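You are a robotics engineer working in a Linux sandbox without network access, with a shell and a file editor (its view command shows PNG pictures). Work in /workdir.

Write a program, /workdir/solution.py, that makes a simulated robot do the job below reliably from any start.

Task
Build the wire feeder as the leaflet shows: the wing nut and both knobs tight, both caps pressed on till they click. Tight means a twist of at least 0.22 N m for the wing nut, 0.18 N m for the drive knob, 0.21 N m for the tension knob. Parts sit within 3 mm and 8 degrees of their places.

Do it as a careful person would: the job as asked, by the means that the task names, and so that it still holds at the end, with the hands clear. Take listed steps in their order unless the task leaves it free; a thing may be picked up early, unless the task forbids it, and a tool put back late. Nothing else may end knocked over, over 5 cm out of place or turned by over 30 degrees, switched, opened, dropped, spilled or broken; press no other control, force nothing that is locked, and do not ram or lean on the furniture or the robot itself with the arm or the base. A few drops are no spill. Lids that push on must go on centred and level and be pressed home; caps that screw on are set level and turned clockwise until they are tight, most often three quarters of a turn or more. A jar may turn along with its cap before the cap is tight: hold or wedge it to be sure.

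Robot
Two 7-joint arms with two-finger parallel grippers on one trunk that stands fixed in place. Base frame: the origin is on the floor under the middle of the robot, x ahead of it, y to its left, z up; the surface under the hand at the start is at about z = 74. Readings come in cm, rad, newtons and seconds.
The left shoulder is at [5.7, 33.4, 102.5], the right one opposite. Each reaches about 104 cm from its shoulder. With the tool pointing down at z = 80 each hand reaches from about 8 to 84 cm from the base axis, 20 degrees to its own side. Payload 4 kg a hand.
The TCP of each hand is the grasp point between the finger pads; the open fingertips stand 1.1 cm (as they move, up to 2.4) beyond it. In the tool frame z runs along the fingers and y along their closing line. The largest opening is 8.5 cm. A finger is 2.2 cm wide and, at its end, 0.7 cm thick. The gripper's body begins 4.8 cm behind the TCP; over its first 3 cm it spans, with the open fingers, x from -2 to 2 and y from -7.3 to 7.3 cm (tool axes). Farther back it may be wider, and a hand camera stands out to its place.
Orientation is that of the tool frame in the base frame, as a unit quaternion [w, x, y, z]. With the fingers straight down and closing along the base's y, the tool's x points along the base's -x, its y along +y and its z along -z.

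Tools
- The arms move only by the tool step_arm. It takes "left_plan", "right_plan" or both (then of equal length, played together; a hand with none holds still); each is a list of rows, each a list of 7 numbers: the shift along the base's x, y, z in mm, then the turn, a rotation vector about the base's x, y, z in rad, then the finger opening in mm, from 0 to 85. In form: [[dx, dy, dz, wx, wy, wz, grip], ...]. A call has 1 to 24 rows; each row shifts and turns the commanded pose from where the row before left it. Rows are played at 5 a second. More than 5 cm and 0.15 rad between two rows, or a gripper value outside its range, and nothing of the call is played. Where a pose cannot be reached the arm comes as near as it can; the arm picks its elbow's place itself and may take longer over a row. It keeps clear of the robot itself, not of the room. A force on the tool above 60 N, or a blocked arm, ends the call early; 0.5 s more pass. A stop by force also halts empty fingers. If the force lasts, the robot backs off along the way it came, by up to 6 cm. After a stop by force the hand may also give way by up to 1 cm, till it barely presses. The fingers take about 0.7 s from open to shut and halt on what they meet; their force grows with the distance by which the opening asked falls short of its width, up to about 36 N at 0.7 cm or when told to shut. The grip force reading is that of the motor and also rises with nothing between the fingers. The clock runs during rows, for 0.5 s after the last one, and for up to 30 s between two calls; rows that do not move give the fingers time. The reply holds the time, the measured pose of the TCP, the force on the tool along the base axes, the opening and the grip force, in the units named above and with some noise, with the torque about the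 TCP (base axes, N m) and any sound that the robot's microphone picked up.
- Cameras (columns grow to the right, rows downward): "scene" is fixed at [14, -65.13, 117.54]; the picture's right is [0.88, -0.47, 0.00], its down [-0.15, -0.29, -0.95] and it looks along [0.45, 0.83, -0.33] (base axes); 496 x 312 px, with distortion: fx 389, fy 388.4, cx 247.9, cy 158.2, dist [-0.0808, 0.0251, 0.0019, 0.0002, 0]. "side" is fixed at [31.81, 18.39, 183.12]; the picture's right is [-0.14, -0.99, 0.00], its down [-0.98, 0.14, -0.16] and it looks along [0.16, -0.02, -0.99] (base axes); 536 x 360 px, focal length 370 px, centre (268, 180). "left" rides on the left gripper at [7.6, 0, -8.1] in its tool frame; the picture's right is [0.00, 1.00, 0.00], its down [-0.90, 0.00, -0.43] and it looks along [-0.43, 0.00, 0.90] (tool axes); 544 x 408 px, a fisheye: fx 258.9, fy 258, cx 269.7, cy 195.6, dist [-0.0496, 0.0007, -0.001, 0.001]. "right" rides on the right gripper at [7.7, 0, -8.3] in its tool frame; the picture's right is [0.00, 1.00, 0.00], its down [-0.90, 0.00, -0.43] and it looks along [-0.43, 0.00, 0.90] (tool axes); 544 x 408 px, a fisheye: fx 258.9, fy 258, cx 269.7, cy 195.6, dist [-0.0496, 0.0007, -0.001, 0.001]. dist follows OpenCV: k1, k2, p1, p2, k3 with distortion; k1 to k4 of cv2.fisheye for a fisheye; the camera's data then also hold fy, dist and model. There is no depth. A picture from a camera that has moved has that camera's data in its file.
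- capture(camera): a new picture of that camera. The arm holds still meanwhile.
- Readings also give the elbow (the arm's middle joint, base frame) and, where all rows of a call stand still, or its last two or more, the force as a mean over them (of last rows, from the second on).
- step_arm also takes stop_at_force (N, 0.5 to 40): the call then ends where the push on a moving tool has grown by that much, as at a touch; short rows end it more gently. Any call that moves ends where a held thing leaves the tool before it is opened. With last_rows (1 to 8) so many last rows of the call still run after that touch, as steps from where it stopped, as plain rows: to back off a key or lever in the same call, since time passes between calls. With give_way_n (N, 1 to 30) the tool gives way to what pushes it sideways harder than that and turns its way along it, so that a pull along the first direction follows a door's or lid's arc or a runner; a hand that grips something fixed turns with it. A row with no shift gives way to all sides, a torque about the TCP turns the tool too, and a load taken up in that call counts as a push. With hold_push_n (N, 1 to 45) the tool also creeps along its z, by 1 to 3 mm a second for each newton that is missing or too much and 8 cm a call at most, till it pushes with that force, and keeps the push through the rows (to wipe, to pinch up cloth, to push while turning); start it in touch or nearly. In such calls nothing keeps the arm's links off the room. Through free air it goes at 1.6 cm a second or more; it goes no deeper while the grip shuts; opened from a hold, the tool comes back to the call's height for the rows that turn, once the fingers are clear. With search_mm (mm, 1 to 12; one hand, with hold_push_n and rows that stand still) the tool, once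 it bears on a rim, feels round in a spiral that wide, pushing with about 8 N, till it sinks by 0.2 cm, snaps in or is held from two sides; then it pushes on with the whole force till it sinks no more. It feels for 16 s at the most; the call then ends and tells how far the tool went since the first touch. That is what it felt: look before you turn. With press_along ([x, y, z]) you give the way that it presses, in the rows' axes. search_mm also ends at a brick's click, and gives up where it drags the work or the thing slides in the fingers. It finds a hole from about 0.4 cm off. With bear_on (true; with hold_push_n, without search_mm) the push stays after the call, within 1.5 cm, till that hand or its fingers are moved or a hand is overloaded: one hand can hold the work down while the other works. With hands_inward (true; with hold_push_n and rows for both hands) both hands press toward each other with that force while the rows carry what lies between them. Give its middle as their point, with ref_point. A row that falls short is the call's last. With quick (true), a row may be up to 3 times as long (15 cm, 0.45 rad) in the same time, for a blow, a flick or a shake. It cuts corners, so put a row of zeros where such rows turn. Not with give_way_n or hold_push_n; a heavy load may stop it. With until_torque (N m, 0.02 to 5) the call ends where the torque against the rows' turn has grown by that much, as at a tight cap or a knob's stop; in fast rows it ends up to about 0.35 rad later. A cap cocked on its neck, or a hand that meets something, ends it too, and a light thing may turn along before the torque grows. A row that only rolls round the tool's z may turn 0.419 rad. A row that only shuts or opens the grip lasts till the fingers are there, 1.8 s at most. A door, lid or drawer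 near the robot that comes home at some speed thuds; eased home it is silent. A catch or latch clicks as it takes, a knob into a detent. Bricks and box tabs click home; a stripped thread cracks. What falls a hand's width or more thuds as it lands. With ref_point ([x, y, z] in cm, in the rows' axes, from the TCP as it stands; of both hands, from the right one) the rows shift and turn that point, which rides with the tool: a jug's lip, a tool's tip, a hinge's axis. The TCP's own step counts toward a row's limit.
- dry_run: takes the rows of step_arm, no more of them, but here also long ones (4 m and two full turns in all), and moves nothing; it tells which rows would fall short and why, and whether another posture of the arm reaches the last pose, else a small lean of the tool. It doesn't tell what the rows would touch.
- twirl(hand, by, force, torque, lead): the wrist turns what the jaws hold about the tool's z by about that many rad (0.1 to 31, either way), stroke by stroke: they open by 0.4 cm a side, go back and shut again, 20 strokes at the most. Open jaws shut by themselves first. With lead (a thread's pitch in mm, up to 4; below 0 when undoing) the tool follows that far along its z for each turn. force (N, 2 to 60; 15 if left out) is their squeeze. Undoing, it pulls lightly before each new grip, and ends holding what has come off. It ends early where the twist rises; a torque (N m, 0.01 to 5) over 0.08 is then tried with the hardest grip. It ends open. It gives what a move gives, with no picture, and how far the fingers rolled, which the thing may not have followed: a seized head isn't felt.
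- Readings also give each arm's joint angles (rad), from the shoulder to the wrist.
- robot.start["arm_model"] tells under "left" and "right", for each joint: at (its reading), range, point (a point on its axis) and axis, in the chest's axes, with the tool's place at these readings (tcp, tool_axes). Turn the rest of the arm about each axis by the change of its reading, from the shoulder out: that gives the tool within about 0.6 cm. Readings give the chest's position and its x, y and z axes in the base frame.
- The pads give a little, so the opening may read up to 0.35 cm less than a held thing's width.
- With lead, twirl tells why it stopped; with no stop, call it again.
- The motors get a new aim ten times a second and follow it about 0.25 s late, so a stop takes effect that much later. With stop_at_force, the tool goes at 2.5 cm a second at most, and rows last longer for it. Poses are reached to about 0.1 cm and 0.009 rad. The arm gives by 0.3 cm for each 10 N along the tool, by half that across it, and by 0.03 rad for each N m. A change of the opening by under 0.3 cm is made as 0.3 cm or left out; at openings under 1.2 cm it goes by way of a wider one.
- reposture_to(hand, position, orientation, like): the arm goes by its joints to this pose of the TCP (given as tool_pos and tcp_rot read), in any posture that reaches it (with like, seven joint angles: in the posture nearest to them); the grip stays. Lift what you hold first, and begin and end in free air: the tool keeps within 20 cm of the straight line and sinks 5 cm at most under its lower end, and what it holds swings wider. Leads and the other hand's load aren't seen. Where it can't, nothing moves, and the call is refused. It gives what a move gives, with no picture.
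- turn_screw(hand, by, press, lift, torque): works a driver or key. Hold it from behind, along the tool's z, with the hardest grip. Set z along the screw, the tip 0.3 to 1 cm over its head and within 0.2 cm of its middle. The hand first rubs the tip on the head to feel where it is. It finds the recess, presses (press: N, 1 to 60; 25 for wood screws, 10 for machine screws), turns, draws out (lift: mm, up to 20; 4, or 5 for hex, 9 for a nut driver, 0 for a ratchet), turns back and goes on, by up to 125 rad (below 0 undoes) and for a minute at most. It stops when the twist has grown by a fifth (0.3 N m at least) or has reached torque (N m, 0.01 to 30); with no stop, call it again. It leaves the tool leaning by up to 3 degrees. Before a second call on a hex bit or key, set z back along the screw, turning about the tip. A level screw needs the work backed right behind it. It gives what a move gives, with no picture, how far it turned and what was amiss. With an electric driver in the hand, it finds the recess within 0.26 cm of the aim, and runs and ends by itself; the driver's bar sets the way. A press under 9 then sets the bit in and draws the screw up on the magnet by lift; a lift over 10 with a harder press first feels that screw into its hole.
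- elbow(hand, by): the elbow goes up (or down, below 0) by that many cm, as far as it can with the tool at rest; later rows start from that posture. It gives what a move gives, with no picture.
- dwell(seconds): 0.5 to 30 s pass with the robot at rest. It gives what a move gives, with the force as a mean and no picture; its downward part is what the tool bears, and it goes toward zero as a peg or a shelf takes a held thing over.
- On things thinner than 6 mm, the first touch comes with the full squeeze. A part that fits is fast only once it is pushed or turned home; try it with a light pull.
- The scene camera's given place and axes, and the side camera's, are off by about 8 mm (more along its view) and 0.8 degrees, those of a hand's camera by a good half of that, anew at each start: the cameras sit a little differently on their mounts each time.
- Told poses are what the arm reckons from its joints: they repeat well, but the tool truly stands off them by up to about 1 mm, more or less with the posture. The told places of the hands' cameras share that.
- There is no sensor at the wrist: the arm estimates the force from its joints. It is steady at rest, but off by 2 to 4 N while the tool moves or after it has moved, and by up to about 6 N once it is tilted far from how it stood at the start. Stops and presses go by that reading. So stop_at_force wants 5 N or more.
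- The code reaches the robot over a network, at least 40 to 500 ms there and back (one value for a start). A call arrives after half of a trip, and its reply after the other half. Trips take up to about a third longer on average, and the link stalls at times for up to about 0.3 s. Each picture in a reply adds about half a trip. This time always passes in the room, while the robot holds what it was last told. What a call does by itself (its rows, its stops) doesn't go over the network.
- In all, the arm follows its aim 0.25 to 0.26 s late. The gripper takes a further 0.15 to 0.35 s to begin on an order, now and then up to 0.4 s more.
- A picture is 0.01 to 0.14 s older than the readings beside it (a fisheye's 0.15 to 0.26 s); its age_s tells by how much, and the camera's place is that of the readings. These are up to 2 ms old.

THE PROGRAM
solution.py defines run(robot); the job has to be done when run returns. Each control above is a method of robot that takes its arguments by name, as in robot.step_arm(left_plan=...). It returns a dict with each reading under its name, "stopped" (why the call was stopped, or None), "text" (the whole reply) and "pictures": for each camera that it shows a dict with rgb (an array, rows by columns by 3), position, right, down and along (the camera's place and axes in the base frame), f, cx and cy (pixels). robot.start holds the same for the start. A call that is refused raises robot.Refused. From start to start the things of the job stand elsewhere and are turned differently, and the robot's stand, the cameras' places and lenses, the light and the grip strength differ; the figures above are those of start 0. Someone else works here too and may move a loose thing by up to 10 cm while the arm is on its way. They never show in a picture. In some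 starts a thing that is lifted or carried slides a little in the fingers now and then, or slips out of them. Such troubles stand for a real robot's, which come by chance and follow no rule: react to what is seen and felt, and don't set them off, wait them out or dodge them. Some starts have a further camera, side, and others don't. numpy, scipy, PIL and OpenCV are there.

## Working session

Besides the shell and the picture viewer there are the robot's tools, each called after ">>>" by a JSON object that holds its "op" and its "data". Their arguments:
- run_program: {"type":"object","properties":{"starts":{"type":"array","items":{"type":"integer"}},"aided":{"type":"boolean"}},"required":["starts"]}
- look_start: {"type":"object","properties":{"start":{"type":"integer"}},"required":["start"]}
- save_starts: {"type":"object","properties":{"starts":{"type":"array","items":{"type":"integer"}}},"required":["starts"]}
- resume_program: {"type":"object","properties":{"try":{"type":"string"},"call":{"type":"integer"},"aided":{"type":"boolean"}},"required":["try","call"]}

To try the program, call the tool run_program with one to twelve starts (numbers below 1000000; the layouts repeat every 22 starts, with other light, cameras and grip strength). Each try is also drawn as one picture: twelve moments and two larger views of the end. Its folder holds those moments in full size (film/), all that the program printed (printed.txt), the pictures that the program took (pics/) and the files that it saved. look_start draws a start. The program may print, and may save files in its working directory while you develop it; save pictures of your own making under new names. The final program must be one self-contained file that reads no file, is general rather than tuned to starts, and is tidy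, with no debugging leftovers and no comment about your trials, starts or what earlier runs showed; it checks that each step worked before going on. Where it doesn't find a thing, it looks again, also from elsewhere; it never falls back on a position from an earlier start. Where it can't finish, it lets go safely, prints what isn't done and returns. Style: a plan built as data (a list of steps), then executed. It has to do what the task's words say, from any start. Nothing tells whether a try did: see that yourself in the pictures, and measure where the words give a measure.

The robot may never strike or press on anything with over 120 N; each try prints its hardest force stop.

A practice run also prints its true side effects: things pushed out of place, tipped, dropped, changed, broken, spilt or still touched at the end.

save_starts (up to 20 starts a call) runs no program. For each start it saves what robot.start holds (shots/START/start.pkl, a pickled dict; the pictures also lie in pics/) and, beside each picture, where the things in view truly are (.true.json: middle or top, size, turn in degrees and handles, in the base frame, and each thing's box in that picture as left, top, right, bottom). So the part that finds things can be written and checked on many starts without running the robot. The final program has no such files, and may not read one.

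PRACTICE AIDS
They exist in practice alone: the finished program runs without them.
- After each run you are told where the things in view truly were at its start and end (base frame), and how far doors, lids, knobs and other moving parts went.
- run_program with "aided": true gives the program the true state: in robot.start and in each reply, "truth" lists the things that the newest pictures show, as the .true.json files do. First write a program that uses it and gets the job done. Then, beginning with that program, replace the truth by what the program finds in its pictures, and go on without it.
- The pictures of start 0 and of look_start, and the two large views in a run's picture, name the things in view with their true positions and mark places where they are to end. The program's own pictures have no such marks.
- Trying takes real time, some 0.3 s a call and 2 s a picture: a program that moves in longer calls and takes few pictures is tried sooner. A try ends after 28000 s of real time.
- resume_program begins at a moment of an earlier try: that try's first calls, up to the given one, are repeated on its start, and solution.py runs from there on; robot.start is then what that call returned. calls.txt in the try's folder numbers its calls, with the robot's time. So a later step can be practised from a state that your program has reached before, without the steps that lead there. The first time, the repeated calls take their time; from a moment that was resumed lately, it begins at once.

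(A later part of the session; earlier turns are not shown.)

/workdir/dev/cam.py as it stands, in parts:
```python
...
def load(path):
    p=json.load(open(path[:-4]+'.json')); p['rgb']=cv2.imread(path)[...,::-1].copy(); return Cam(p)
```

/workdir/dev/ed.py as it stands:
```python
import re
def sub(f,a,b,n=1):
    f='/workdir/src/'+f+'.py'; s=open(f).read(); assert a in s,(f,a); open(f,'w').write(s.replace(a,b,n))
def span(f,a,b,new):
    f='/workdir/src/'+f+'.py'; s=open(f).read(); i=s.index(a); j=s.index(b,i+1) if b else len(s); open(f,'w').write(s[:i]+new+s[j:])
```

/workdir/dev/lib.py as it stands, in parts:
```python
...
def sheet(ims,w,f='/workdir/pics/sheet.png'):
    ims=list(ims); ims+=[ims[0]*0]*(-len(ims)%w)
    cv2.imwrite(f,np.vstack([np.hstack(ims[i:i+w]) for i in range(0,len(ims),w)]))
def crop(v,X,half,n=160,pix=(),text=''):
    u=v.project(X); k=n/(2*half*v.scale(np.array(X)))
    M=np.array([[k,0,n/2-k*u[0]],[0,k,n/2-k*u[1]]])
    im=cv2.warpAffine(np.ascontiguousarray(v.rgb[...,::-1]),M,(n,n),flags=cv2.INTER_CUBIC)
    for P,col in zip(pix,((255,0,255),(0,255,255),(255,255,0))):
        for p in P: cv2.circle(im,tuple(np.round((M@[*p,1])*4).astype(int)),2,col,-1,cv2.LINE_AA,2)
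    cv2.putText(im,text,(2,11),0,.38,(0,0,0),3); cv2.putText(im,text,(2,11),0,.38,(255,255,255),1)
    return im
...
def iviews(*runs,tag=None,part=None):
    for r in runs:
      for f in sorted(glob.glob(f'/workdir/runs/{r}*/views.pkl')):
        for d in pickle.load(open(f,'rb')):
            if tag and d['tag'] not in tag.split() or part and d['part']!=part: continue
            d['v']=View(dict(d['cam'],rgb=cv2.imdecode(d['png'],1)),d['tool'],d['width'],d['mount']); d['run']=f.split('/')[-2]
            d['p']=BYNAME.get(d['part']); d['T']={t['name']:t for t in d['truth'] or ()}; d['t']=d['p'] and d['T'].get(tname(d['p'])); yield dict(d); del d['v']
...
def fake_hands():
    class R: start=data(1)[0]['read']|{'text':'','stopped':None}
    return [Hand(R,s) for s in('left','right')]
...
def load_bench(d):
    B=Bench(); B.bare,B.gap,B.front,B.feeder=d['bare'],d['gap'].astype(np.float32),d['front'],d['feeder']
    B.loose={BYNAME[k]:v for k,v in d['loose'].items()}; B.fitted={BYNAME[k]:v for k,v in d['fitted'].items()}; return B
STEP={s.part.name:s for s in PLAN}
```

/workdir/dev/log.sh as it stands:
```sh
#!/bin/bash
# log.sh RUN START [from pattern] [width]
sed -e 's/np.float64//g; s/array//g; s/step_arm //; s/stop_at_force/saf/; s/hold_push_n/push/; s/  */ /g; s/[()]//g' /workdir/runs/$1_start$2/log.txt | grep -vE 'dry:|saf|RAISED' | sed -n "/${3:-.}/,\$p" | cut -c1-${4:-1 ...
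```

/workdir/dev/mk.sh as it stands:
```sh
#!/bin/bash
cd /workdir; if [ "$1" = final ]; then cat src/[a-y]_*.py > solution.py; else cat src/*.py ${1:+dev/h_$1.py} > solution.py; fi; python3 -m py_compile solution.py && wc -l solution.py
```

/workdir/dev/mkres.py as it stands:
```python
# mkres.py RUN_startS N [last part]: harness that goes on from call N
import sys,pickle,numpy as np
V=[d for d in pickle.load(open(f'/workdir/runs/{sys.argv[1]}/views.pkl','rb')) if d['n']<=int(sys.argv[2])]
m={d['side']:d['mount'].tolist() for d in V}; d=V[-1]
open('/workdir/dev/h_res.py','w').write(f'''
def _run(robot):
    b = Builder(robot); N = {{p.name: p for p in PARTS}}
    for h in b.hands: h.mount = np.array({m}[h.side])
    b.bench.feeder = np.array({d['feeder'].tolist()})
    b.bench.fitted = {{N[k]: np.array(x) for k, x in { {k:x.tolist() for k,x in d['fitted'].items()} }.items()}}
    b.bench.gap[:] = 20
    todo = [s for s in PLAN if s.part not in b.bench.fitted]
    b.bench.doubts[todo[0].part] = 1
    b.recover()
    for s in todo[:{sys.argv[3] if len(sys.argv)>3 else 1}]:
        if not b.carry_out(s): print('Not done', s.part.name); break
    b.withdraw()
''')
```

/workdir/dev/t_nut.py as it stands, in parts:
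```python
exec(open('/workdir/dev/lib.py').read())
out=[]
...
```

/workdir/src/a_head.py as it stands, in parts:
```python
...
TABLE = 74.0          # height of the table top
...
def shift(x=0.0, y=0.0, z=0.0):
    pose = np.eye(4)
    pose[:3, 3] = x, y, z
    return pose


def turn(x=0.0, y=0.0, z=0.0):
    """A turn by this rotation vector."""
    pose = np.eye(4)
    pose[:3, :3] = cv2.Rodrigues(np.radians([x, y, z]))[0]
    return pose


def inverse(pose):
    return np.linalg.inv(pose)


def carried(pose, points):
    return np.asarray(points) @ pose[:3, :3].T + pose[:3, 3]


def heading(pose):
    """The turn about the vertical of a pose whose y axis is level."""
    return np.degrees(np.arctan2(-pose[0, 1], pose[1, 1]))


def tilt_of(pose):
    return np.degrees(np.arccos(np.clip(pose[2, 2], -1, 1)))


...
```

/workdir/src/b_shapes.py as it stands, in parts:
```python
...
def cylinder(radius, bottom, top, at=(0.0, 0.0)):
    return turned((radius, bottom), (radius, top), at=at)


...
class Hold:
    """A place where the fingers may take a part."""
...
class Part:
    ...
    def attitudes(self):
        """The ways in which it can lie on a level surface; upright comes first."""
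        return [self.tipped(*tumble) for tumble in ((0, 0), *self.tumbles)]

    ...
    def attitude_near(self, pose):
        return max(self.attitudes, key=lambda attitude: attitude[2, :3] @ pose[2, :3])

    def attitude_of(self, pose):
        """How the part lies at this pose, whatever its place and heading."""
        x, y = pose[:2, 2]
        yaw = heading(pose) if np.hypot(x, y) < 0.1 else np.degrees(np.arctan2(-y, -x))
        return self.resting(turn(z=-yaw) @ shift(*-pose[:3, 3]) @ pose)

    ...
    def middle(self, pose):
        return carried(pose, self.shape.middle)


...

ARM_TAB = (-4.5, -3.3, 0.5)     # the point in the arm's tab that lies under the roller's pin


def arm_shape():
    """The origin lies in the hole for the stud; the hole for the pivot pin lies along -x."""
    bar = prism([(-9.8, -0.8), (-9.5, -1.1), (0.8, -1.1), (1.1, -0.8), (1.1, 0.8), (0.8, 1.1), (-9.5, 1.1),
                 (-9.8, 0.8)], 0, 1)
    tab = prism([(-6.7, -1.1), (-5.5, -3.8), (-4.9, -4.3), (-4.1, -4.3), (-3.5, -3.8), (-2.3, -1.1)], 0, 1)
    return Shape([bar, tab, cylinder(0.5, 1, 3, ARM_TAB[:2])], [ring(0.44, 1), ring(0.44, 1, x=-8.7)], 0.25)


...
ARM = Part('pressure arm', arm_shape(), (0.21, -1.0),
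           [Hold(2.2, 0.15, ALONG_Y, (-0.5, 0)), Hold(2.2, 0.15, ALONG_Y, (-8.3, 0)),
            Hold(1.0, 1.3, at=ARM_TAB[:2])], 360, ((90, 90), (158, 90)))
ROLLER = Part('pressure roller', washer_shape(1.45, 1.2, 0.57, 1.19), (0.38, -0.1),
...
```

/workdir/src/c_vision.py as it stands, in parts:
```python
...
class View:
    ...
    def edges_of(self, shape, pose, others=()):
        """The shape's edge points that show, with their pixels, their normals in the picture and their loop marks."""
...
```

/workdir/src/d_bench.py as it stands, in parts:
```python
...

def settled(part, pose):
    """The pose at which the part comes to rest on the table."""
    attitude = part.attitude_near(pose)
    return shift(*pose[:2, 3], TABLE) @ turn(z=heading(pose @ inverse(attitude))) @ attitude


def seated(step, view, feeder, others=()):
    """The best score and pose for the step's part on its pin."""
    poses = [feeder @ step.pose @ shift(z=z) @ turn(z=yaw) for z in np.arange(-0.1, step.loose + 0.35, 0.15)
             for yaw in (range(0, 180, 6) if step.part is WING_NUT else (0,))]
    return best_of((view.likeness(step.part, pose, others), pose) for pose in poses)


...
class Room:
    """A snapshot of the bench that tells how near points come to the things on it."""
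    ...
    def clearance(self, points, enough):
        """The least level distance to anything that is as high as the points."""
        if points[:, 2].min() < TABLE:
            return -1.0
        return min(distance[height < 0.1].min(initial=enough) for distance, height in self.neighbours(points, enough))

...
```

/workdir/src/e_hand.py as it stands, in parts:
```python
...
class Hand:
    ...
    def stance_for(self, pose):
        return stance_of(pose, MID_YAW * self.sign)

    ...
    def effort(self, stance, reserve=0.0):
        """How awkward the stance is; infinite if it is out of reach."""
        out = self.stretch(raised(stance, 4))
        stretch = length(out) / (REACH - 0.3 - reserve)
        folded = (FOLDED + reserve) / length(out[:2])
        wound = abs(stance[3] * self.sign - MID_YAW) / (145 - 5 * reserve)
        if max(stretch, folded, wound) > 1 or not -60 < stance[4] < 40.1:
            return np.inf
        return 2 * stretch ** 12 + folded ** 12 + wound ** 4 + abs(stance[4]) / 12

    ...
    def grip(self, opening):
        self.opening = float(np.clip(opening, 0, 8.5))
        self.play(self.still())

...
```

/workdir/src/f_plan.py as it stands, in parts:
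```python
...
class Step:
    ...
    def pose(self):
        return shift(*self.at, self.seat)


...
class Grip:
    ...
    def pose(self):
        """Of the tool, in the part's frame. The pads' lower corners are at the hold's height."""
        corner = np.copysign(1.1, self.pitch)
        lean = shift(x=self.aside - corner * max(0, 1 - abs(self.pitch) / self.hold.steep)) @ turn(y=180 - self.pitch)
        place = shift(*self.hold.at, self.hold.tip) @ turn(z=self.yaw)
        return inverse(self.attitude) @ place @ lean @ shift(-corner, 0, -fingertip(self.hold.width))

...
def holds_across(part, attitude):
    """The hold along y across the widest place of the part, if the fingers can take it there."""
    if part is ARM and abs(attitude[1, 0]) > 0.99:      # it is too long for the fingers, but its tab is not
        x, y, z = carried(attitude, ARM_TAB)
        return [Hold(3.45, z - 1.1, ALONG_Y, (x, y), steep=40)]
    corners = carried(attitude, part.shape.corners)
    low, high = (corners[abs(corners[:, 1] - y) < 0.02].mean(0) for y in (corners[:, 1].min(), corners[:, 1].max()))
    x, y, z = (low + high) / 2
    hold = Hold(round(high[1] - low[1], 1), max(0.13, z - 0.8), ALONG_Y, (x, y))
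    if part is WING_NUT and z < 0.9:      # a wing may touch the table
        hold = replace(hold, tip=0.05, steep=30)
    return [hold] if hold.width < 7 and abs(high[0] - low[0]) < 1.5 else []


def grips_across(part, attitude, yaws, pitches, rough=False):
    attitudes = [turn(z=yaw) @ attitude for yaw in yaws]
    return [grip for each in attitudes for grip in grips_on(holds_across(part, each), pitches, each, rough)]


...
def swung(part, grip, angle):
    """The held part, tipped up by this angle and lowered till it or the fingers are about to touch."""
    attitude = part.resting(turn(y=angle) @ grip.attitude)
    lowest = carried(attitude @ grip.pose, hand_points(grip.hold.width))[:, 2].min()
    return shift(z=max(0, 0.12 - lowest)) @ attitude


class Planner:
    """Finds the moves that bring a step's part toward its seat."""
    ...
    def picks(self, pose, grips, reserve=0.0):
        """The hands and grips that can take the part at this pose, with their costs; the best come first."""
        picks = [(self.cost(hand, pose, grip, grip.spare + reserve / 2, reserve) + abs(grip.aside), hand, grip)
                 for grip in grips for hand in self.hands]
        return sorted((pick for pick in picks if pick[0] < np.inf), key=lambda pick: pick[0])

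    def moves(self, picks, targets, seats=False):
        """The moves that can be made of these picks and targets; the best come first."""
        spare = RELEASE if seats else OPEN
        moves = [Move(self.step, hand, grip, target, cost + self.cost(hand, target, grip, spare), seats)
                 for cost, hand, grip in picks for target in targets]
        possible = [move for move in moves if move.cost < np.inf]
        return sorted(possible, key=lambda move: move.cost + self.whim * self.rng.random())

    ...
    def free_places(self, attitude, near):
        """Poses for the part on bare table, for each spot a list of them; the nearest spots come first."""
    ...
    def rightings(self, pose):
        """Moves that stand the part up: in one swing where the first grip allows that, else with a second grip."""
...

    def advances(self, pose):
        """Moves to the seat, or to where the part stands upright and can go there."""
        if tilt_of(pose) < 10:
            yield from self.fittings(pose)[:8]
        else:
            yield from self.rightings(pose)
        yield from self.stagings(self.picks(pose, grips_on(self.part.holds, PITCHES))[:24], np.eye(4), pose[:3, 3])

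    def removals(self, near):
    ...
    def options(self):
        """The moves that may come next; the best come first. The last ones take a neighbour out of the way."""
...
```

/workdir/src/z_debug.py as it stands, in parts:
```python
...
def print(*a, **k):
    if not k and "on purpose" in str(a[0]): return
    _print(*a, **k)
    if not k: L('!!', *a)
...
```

>>> {"op": "resume_program", "data": {"try": "035_start114", "call": 1083, "aided": true}}

```text
start 114: the program ran to its end; ended at 5231 s after 1082 calls; force stops 0; side effects: none; picture: runs/036_start114/film.png
truly, at the start (base frame, cm): brake disc middle [83.9, 44.4, 74.5], turned 148.0 degrees; small wire spool middle [58.5, 40.2, 76.9], turned -67.0 degrees; spool washer middle [71.2, 35.9, 74.5], turned 108.0 degrees; brake spring middle [78.4, 22.7, 75.0], turned 40.0 degrees; inlet guide middle [39.9, -17.4, 75.3], turned -17.0 degrees; outlet guide middle [75.4, -15.1, 75.3], turned -19.0 degrees; shaft spacer middle [69.5, 22.5, 74.5], turned -31.0 degrees; drive roll middle [64.0, -9.1, 74.6], turned -30.0 degrees; pressure arm middle [69.7, 8.8, 75.5], turned -93.0 degrees; pressure roller middle [63.9, -20.4, 74.6], turned -171.0 degrees; wing nut middle [72.8, -0.7, 74.8], turned -85.0 degrees; drive knob middle [63.1, -3.5, 75.4], turned 117.0 degrees; roller cap middle [68.8, 29.6, 74.7], turned 92.0 degrees; pivot cap middle [46.4, -3.9, 74.8], turned -132.0 degrees; tension knob middle [44.2, 5.0, 75.5], turned 109.0 degrees; magnet middle [47.5, 57.0, 75.7], turned -90.0 degrees
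truly, at the end (base frame, cm): brake disc middle [57.0, 21.6, 79.3], turned 83.0 degrees; small wire spool middle [57.1, 21.5, 82.7], turned -116.0 degrees; spool washer middle [57.1, 21.6, 86.1], turned 98.0 degrees; brake spring middle [56.9, 21.6, 87.6], turned 15.0 degrees; inlet guide middle [57.0, 11.9, 80.1], turned -90.0 degrees; outlet guide middle [57.0, 1.9, 80.1], turned -90.0 degrees; shaft spacer middle [55.5, 7.0, 79.3], turned -49.0 degrees; drive roll middle [55.5, 7.0, 80.4], turned -6.0 degrees; pressure arm middle [73.5, -27.3, 74.8], turned -1.0 degrees; pressure roller middle [63.9, -20.4, 74.6], turned -171.0 degrees; wing nut middle [57.0, 21.5, 89.6], turned 100.0 degrees; drive knob middle [55.5, 7.0, 82.4], turned 73.0 degrees; roller cap middle [68.8, 29.6, 74.7], turned 92.0 degrees; pivot cap middle [46.4, -3.9, 74.8], turned -132.0 degrees; tension knob middle [44.2, 5.0, 75.5], turned 109.0 degrees; magnet middle [47.5, 57.0, 75.7], turned -90.0 degrees
the fingers did not find the pressure arm
the fingers did not find the pressure arm
the fingers did not find the pressure arm
the fingers did not find the pressure arm
the fingers did not find the pressure arm
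the pressure arm is not where it was
the pressure arm is not where it was
the fingers did not find the pressure arm
the fingers did not find the pressure arm
the pressure arm is not where it was
Not done pressure arm
```

```bash
cd /workdir; dev/log.sh 036 114 . 200 | grep -vE 'MOVE FAILED|survey|sight' | sed -n '1,36p'; cat > /tmp/v.py <<'EOF'
exec(open('/workdir/dev/lib.py').read())
ims=[]
for d in iviews('036_start114',tag='locate'):
    v,t=d['v'],d['t']
    if not t: continue
    ims.append(crop(v,np.array(t['centre']),7,300,pix=[v.edges_of(ARM.shape,d['known'])[1]],text='%d %s %s'%(d['n'],d['tag'],t['tilt'])))
sheet(ims[:8],4)
EOF
python3 /tmp/v.py
```

```text
2415.2 #33 found pressure arm 1 False [76.24, 5.1 , 74.94], 158 TRUE [76.2, 5.1, 74.8] yaw -90.0 tilt 153
2429.6 #36 PRESSURE ARM plan 1.3s left stage ROUGH pressure arm cost 4.7 [ 77.13 5.25 77.98 180.22 -20. ] [ 67.97 -7.69 77.99 120. -20. ] 
2438.3 #39 locate 1s True 0.69 [76.25 5.03 74.94] 158 90 TRUE [76.2, 5.1, 74.8] yaw -90.0 tilt 153
2450.8 #45 !! the fingers did not find the pressure arm
2525.0 #80 found pressure arm 2 False [72.98, 5.19, 74.94], 158 TRUE [72.9, 5.1, 74.8] yaw -83.0 tilt 153
2562.2 #83 PRESSURE ARM plan 1.5s left stage ROUGH pressure arm cost 4.2 [ 72.72 5.41 76.27 96.82 -10. ] [ 72.15 0.27 76.28 180. -10. ] 
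2570.6 #86 locate 8s True 0.68 [72.98 5.05 74.94] 158 96 TRUE [72.9, 5.1, 74.8] yaw -83.0 tilt 153
2587.0 #90 take True w 5.6
2603.7 #98 PRESSURE ARM plan 1.5s left stage cost 3.5 [ 72.25 2.02 77.98 270. 20. ] [ 57.53 -9.16 79.25 225. -48. ] [ 55.01 -11.68 76.33 225. -57. ]
2614.9 #103 locate 1s False 0.47 [72.05 1.01 74.94] 158 -178 TRUE [72.0, 0.9, 74.8] yaw 1.0 tilt 153
2614.9 #104 PRESSURE ARM plan 1.4s left stage cost 3.4 [ 71.85 2.53 77.98 271.75 20. ] [ 72.55 20.16 79.25 90. -48. ] [ 72.55 23.74 76.33 90. -57. ]
2619.2 #106 locate 1s True 0.51 [71.99 1.09 74.94] 158 -179 TRUE [72.0, 0.9, 74.8] yaw 1.0 tilt 153
2631.5 #112 !! the fingers did not find the pressure arm
2765.0 #169 found pressure arm 2 False [72.5 , -0.33, 75.5 ], 0 TRUE [72.4, 0.0, 74.8] yaw 2.0 tilt 153
2765.0 #170 PRESSURE ARM plan 0.0s right final cost 4.5 [ 68.7 -2.04 76.58 -178.46 0. ] [ 61.88 3.05 81.3 -90.08 0. ] 
2806.1 #175 locate 8s False 0.48 [72.58 -0.14 74.94] 158 -179 TRUE [72.4, 0.0, 74.8] yaw 2.0 tilt 153
2823.4 #178 PRESSURE ARM plan 1.1s left stage cost 3.6 [ 72.39 1.37 77.98 271.23 20. ] [ 57.63 -9.16 79.25 225. -48. ] [ 55.11 -11.68 76.33 225. -57. ]
2833.8 #181 locate 8s True 0.49 [72.39 0.15 74.94] 158 -178 TRUE [72.4, 0.0, 74.8] yaw 2.0 tilt 153
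2856.0 #189 !! the fingers did not find the pressure arm
3107.9 #296 found pressure arm 3 False [73.09, -1.74, 75.5 ], 0 TRUE [73.1, -1.4, 74.8] yaw 2.0 tilt 153
3107.9 #297 PRESSURE ARM plan 0.0s right final cost 4.5 [ 69.29 -3.46 76.58 -178.23 0. ] [ 61.86 3.06 81.3 -90.08 0. ] 
3143.9 #299 locate 8s False 0.48 [73.2 -1.44 74.94] 158 -179 TRUE [73.1, -1.4, 74.8] yaw 2.0 tilt 153
3161.1 #302 PRESSURE ARM plan 1.0s left stage cost 3.8 [ 73.02 0.08 77.98 271.25 20. ] [ 54.93 -11.66 79.25 225. -48. ] [ 52.41 -14.18 76.33 225. -57. ]
3172.7 #305 locate 8s True 0.51 [73.02 -1.21 74.94] 158 -178 TRUE [73.1, -1.4, 74.8] yaw 2.0 tilt 153
3191.3 #311 {} [72.86, 0.24, 78.09] F [0.7, -1.9, 0.2] Tz 0.02 w 0.0 STOP stopped in row 1 left hand: the held thing left the tool; the commanded pose is now the measured one
3194.4 #313 !! the fingers did not find the pressure arm
3453.9 #424 found pressure arm 4 False [73.24, -4.41, 74.94], 158 TRUE [73.3, -4.3, 74.8] yaw 3.0 tilt 153
3492.9 #427 PRESSURE ARM plan 0.4s left stage cost 4.0 [ 73. -2.91 77.98 273.42 20. ] [ 57.13 -9.16 79.25 225. -48. ] [ 54.61 -11.68 76.33 225. -57. ]
3503.7 #430 locate 8s True 0.51 [73.33 -4.2 74.94] 158 -177 TRUE [73.3, -4.3, 74.8] yaw 3.0 tilt 153
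3525.3 #438 !! the fingers did not find the pressure arm
3781.2 #547 found pressure arm 5 False [74.14, -5.78, 75.5 ], 0 TRUE [74.0, -5.5, 74.8] yaw 4.0 tilt 153
3781.2 #548 PRESSURE ARM plan 0.0s right final cost 4.9 [ 70.19 -7.73 76.74 -174.99 -10. ] [ 61.87 2.81 81.46 -90.03 -10. ] 
3817.1 #550 locate 9s False 0.45 [74.09 -5.42 74.94] 158 -176 TRUE [74.0, -5.5, 74.8] yaw 4.0 tilt 153
3834.0 #553 PRESSURE ARM plan 0.5s left stage cost 4.4 [ 73.82 -3.57 77.9 93.69 -40. ] [ 54.77 -11.51 79.55 45. 28. ] [ 52.33 -13.95 76.69 45. 33. ]
3842.7 #556 locate 8s True 0.7 [74.04 -5.48 74.94] 158 -175 TRUE [74.0, -5.5, 74.8] yaw 4.0 tilt 153
3862.6 #562 take False w 4.88
```

View /workdir/pics/sheet.png

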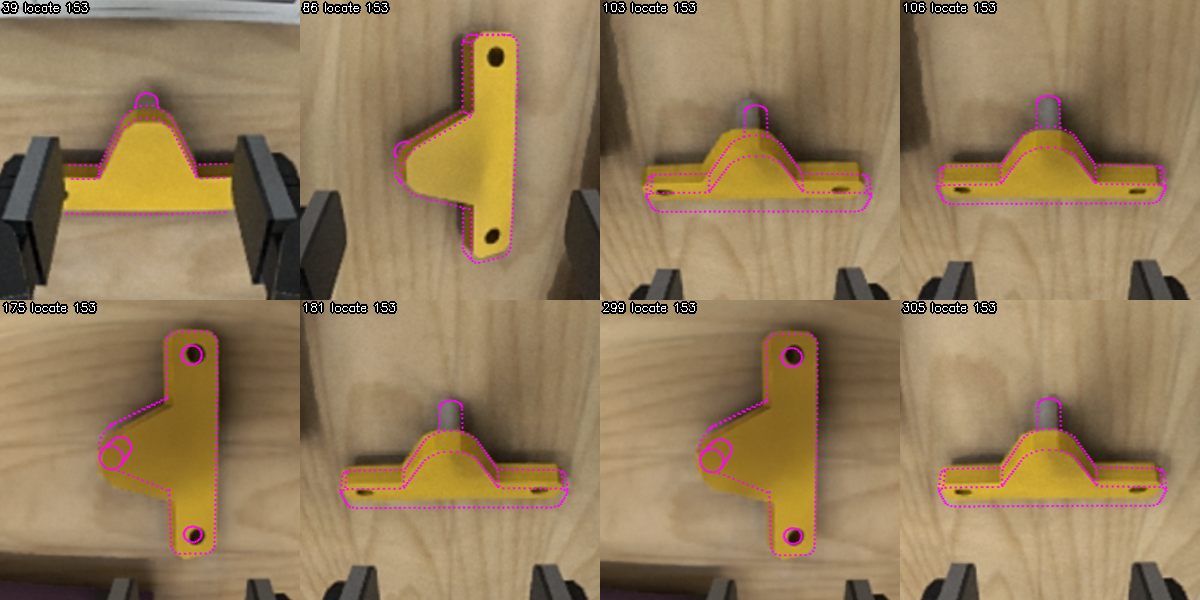

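```bash
cd /workdir; cat > /tmp/e.py <<'EOF'
exec(open('/workdir/dev/ed.py').read())
span('f_plan', "    if part is ARM and abs(attitude[1, 0]) > 0.99:", "    corners = carried(attitude, part.shape.corners)\n    low, high", "")
span('b_shapes', "ARM_TAB = ", "def arm_shape", "")
sub('b_shapes', "cylinder(0.5, 1, 3, ARM_TAB[:2])]", "cylinder(0.5, 1, 3, at=(-4.5, -3.3))]")
sub('b_shapes', "Hold(1.0, 1.3, at=ARM_TAB[:2])]", "Hold(1.0, 1.3, at=(-4.5, -3.3))]")
sub('b_shapes', "(158, 90)", "(153, 90)")
sub('e_hand', "not -60 < stance[4] < 40.1", "not -75 < stance[4] < 40.1")
span('d_bench', "def settled(", "def seated(", '''def settled(part, pose):
    """The pose at which the part comes to rest on the table, as it tips about its lowest corner."""
    attitude = part.attitude_near(pose)
    level = turn(z=heading(pose @ inverse(attitude))) @ attitude
    corner = part.shape.corners[carried(pose, part.shape.corners)[:, 2].argmin()]
    return shift(*(carried(pose, corner) - carried(level, corner))[:2], TABLE) @ level


''')
sub('f_plan', '''    def advances(self, pose):''', '''    def overturnings(self, pose):
        """Moves that turn the arm, which is too long to be taken by its ends, end over end till it leans so far
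        that it tips upright when it is let go."""
        grips = grips_across(ARM, ARM.attitude_of(pose), (90, 270), (40,))
        for pick in self.picks(pose, [grip for grip in grips if grip.yaw == 0]):
            leaning = swung(ARM, pick[2], 112)
            flat = shift(z=-TABLE) @ settled(ARM, leaning)
            for places in islice(self.free_places(flat, pose[:3, 3]), 150):
                yield from self.moves([pick], [place @ inverse(flat) @ leaning for place in places])[:1]

    def advances(self, pose):''')
sub('f_plan', '''        else:
            yield from self.rightings(pose)
''', '''        elif self.part is ARM and tilt_of(pose) > 120:
            yield from self.overturnings(pose)
        else:
            yield from self.rightings(pose)
''')
EOF
python3 /tmp/e.py; cat > /tmp/t.py <<'EOF'
exec(open('/workdir/dev/lib.py').read())
d=pickle.load(open('/workdir/runs/035_start114/benches.pkl','rb'))[0]; B=load_bench(d); H=fake_hands()
B.loose[ARM]=settled(ARM,B.loose[ARM])
def show(m): return (m.hand.side,'ROUGH' if m.grip.rough else '',m.hand.stance_for(B.loose[ARM]@m.grip.pose),m.hand.stance_for(m.target@m.grip.pose),round(tilt_of(m.target)),m.grip.hold,ARM.middle(settled(ARM,m.target)))
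t=time.time()
for m in islice(Planner(H,B,STEP['pressure arm'],np.random.default_rng(0),0).options(),3): print(*show(m))
P0=B.loose[ARM]; rng=np.random.default_rng(1); o=[]
for k in range(30):
    att=ARM.attitudes[2]; B.loose[ARM]=shift(rng.uniform(68,80),rng.uniform(2,14),TABLE)@turn(z=rng.uniform(0,360))@shift(*-ARM.middle(att)[:2])@att
    if Room(B,[ARM]).clearance(carried(B.loose[ARM],np.vstack(ARM.shape.skins))+(0,0,.01),1)<0: continue
    m=next(Planner(H,B,STEP['pressure arm'],rng,0).options(),None)
    o.append('%s'%('FAIL' if m is None else 'rough' if m.grip.rough else '~' if m.then else 'one'))
print(*o,time.time()-t)
EOF
python3 /tmp/t.py
```

```text
left  [ 75.91   5.97  76.35 269.73  40.  ] [ 77.49  -1.57  79.65 195.   -72.  ] 71 Hold(width=np.float64(5.7), tip=0.13, yaws=(0, 180), at=(np.float64(-4.425), np.float64(1.8777833084805449)), asides=(0,), steep=60) [74.5  0.5 75.5]
left  [ 75.91   5.97  76.35 269.73  40.  ] [ 74.99  -1.57  79.65 195.   -72.  ] 71 Hold(width=np.float64(5.7), tip=0.13, yaws=(0, 180), at=(np.float64(-4.425), np.float64(1.8777833084805449)), asides=(0,), steep=60) [72.   0.5 75.5]
left  [ 75.91   5.97  76.35 269.73  40.  ] [ 77.93   1.78  79.65 210.   -72.  ] 71 Hold(width=np.float64(5.7), tip=0.13, yaws=(0, 180), at=(np.float64(-4.425), np.float64(1.8777833084805449)), asides=(0,), steep=60) [74.5  3.  75.5]
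rough rough FAIL rough one rough rough rough rough rough one FAIL FAIL rough rough rough rough rough rough rough one 13.595231771469116
```

```bash
cd /workdir; sed -i 's/^def _run(robot):$/ATTEMPTS = 3\ndef _run(robot):/' dev/mkres.py; python3 dev/mkres.py 035_start114 1082; dev/mk.sh res
```

```text
1968 solution.py
```

>>> {"op": "resume_program", "data": {"try": "035_start114", "call": 1083, "aided": true}}

```text
start 114: the program ran to its end; ended at 2543 s after 84 calls; force stops 0; side effects: none; picture: runs/037_start114/film.png
truly, at the start (base frame, cm): brake disc middle [83.9, 44.4, 74.5], turned 148.0 degrees; small wire spool middle [58.5, 40.2, 76.9], turned -67.0 degrees; spool washer middle [71.2, 35.9, 74.5], turned 108.0 degrees; brake spring middle [78.4, 22.7, 75.0], turned 40.0 degrees; inlet guide middle [39.9, -17.4, 75.3], turned -17.0 degrees; outlet guide middle [75.4, -15.1, 75.3], turned -19.0 degrees; shaft spacer middle [69.5, 22.5, 74.5], turned -31.0 degrees; drive roll middle [64.0, -9.1, 74.6], turned -30.0 degrees; pressure arm middle [69.7, 8.8, 75.5], turned -93.0 degrees; pressure roller middle [63.9, -20.4, 74.6], turned -171.0 degrees; wing nut middle [72.8, -0.7, 74.8], turned -85.0 degrees; drive knob middle [63.1, -3.5, 75.4], turned 117.0 degrees; roller cap middle [68.8, 29.6, 74.7], turned 92.0 degrees; pivot cap middle [46.4, -3.9, 74.8], turned -132.0 degrees; tension knob middle [44.2, 5.0, 75.5], turned 109.0 degrees; magnet middle [47.5, 57.0, 75.7], turned -90.0 degrees
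truly, at the end (base frame, cm): small wire spool middle [57.1, 21.5, 82.7], turned -116.0 degrees; spool washer middle [57.1, 21.6, 86.1], turned 98.0 degrees; brake spring middle [56.9, 21.6, 87.6], turned 15.0 degrees; inlet guide middle [57.0, 11.9, 80.1], turned -90.0 degrees; outlet guide middle [57.0, 1.9, 80.1], turned -90.0 degrees; shaft spacer middle [55.5, 7.0, 79.3], turned -48.0 degrees; drive roll middle [55.5, 7.0, 80.4], turned -5.0 degrees; pressure arm middle [60.2, 6.8, 80.3], turned -90.0 degrees; pressure roller middle [63.9, -20.4, 74.6], turned -171.0 degrees; wing nut middle [57.0, 21.5, 89.6], turned 100.0 degrees; drive knob middle [55.5, 7.0, 82.4], turned 73.0 degrees; roller cap middle [68.8, 29.6, 74.7], turned 92.0 degrees; pivot cap middle [46.4, -3.9, 74.8], turned -132.0 degrees; tension knob middle [44.2, 5.0, 75.5], turned 109.0 degrees; short tube middle [54.3, -29.3, 75.2], turned 0.0 degrees; magnet middle [53.7, 57.0, 75.7], turned -90.0 degrees
```

```bash
cd /workdir; dev/log.sh 037 114 . 200 | grep -vE 'MOVE FAILED|survey|sight' | sed -n '1,30p'
```

```text
2413.5 #32 found pressure arm 1 False [76.24, 5.11, 74.79], 153 TRUE [76.2, 5.1, 74.8] yaw -90.0 tilt 153
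2426.7 #35 PRESSURE ARM plan 0.1s left stage cost 12.9 [ 76.01 5.98 76.35 269.93 40. ] [ 72.13 -1.86 79.65 90. -72. ] 
2437.2 #38 locate 1s True 0.38 [76.17 5.32 74.79] 153 93 TRUE [76.2, 5.1, 74.8] yaw -90.0 tilt 153
2447.1 #43 take True w 5.27
2478.9 #55 PRESSURE ARM plan 0.1s right final cost 6.0 [ 74.59 -3.9 76.74 -115.29 -10. ] [ 61.87 2.81 81.46 -90.11 -10. ] 
2487.4 #58 locate 1s False 0.78 [73.02 1.16 75.5 ] 0 -80 TRUE [73.0, 1.1, 75.5] yaw -80.0 tilt 0
2498.7 #62 PRESSURE ARM plan 0.1s left final cost 7.6 [ 75.19 -1.81 76.81 100.37 -20. ] [ 61.87 3.6 81.53 89.89 -20. ] 
2507.3 #65 locate 1s True 0.82 [73.04 1.02 75.5 ] 0 -80 TRUE [73.0, 1.1, 75.5] yaw -80.0 tilt 0
2517.6 #72 held 0.81 [ 0.04, -0.03, 0.02], [73.09, 0.99, 75.5 ], -79.9 TRUE [73.0, 1.1, 75.5] yaw -79.0 tilt 0
2517.6 #72 take True w 2.2
2525.6 #76 held 0.79 [-0.04, -0.01, -0.01], [60.34, 6.91, 83.38], -90.4 TRUE [60.3, 7.0, 83.3] yaw -90.0 tilt 0
2527.0 #77 aim plate [-0.04 -0.18 0. 0.02] [ 61.76 3.5 81.51 89.92 -20.1 ] at [ 0.03 -0.02 2.75 0.21 0.06] part [60.26 6.72 82.97]
2530.1 #78 inserted [ 0.02 -0.04 0.08 0.06 -0.1 ]
2534.4 #81 on_pin 0.71 [60.23, 6.78, 80.27], -90 [-0.02 -0.05 0. -0.05] TRUE [60.2, 6.8, 80.3] yaw -90.0 tilt 0
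2543.1 #84 END cpu 12
```

```bash
cd /workdir; ls; ls src dev; wc -l src/*; cat dev/mk.sh
```

```text
__pycache__
data
dev
dump.py
dump.txt
pics
runs
shots
solution.py
src
start0
dev:
__pycache__
cal0.pkl
cal1.pkl
cal1.py
cal2.py
cam.py
ed.py
geo.py
h_drops.py
h_res.py
h_scatter.py
h_x.py
hand.py
leaf.py
lib.py
log.sh
mk.sh
mkres.py
mv.py
mv2.py
parts.py
pics.py
pins.py
t_aim.py
t_cal.py
t_dim.py
t_fail.py
t_find.py
t_fing.py
t_gone.py
t_loc.py
t_match.py
t_nut.py
t_pin.py
t_plan.py
t_plate.py
t_replay.py
t_spring.py
t_survey.py
tr.sh
unused.py
v1.py
v2.py
v3.py

src:
a_head.py
b_shapes.py
c_vision.py
d_bench.py
e_hand.py
f_plan.py
g_build.py
z_debug.py
    72 src/a_head.py
   287 src/b_shapes.py
   334 src/c_vision.py
   232 src/d_bench.py
   209 src/e_hand.py
   284 src/f_plan.py
   422 src/g_build.py
   114 src/z_debug.py
  1954 total
#!/bin/bash
cd /workdir; if [ "$1" = final ]; then cat src/[a-y]_*.py > solution.py; else cat src/*.py ${1:+dev/h_$1.py} > solution.py; fi; python3 -m py_compile solution.py && wc -l solution.py
```

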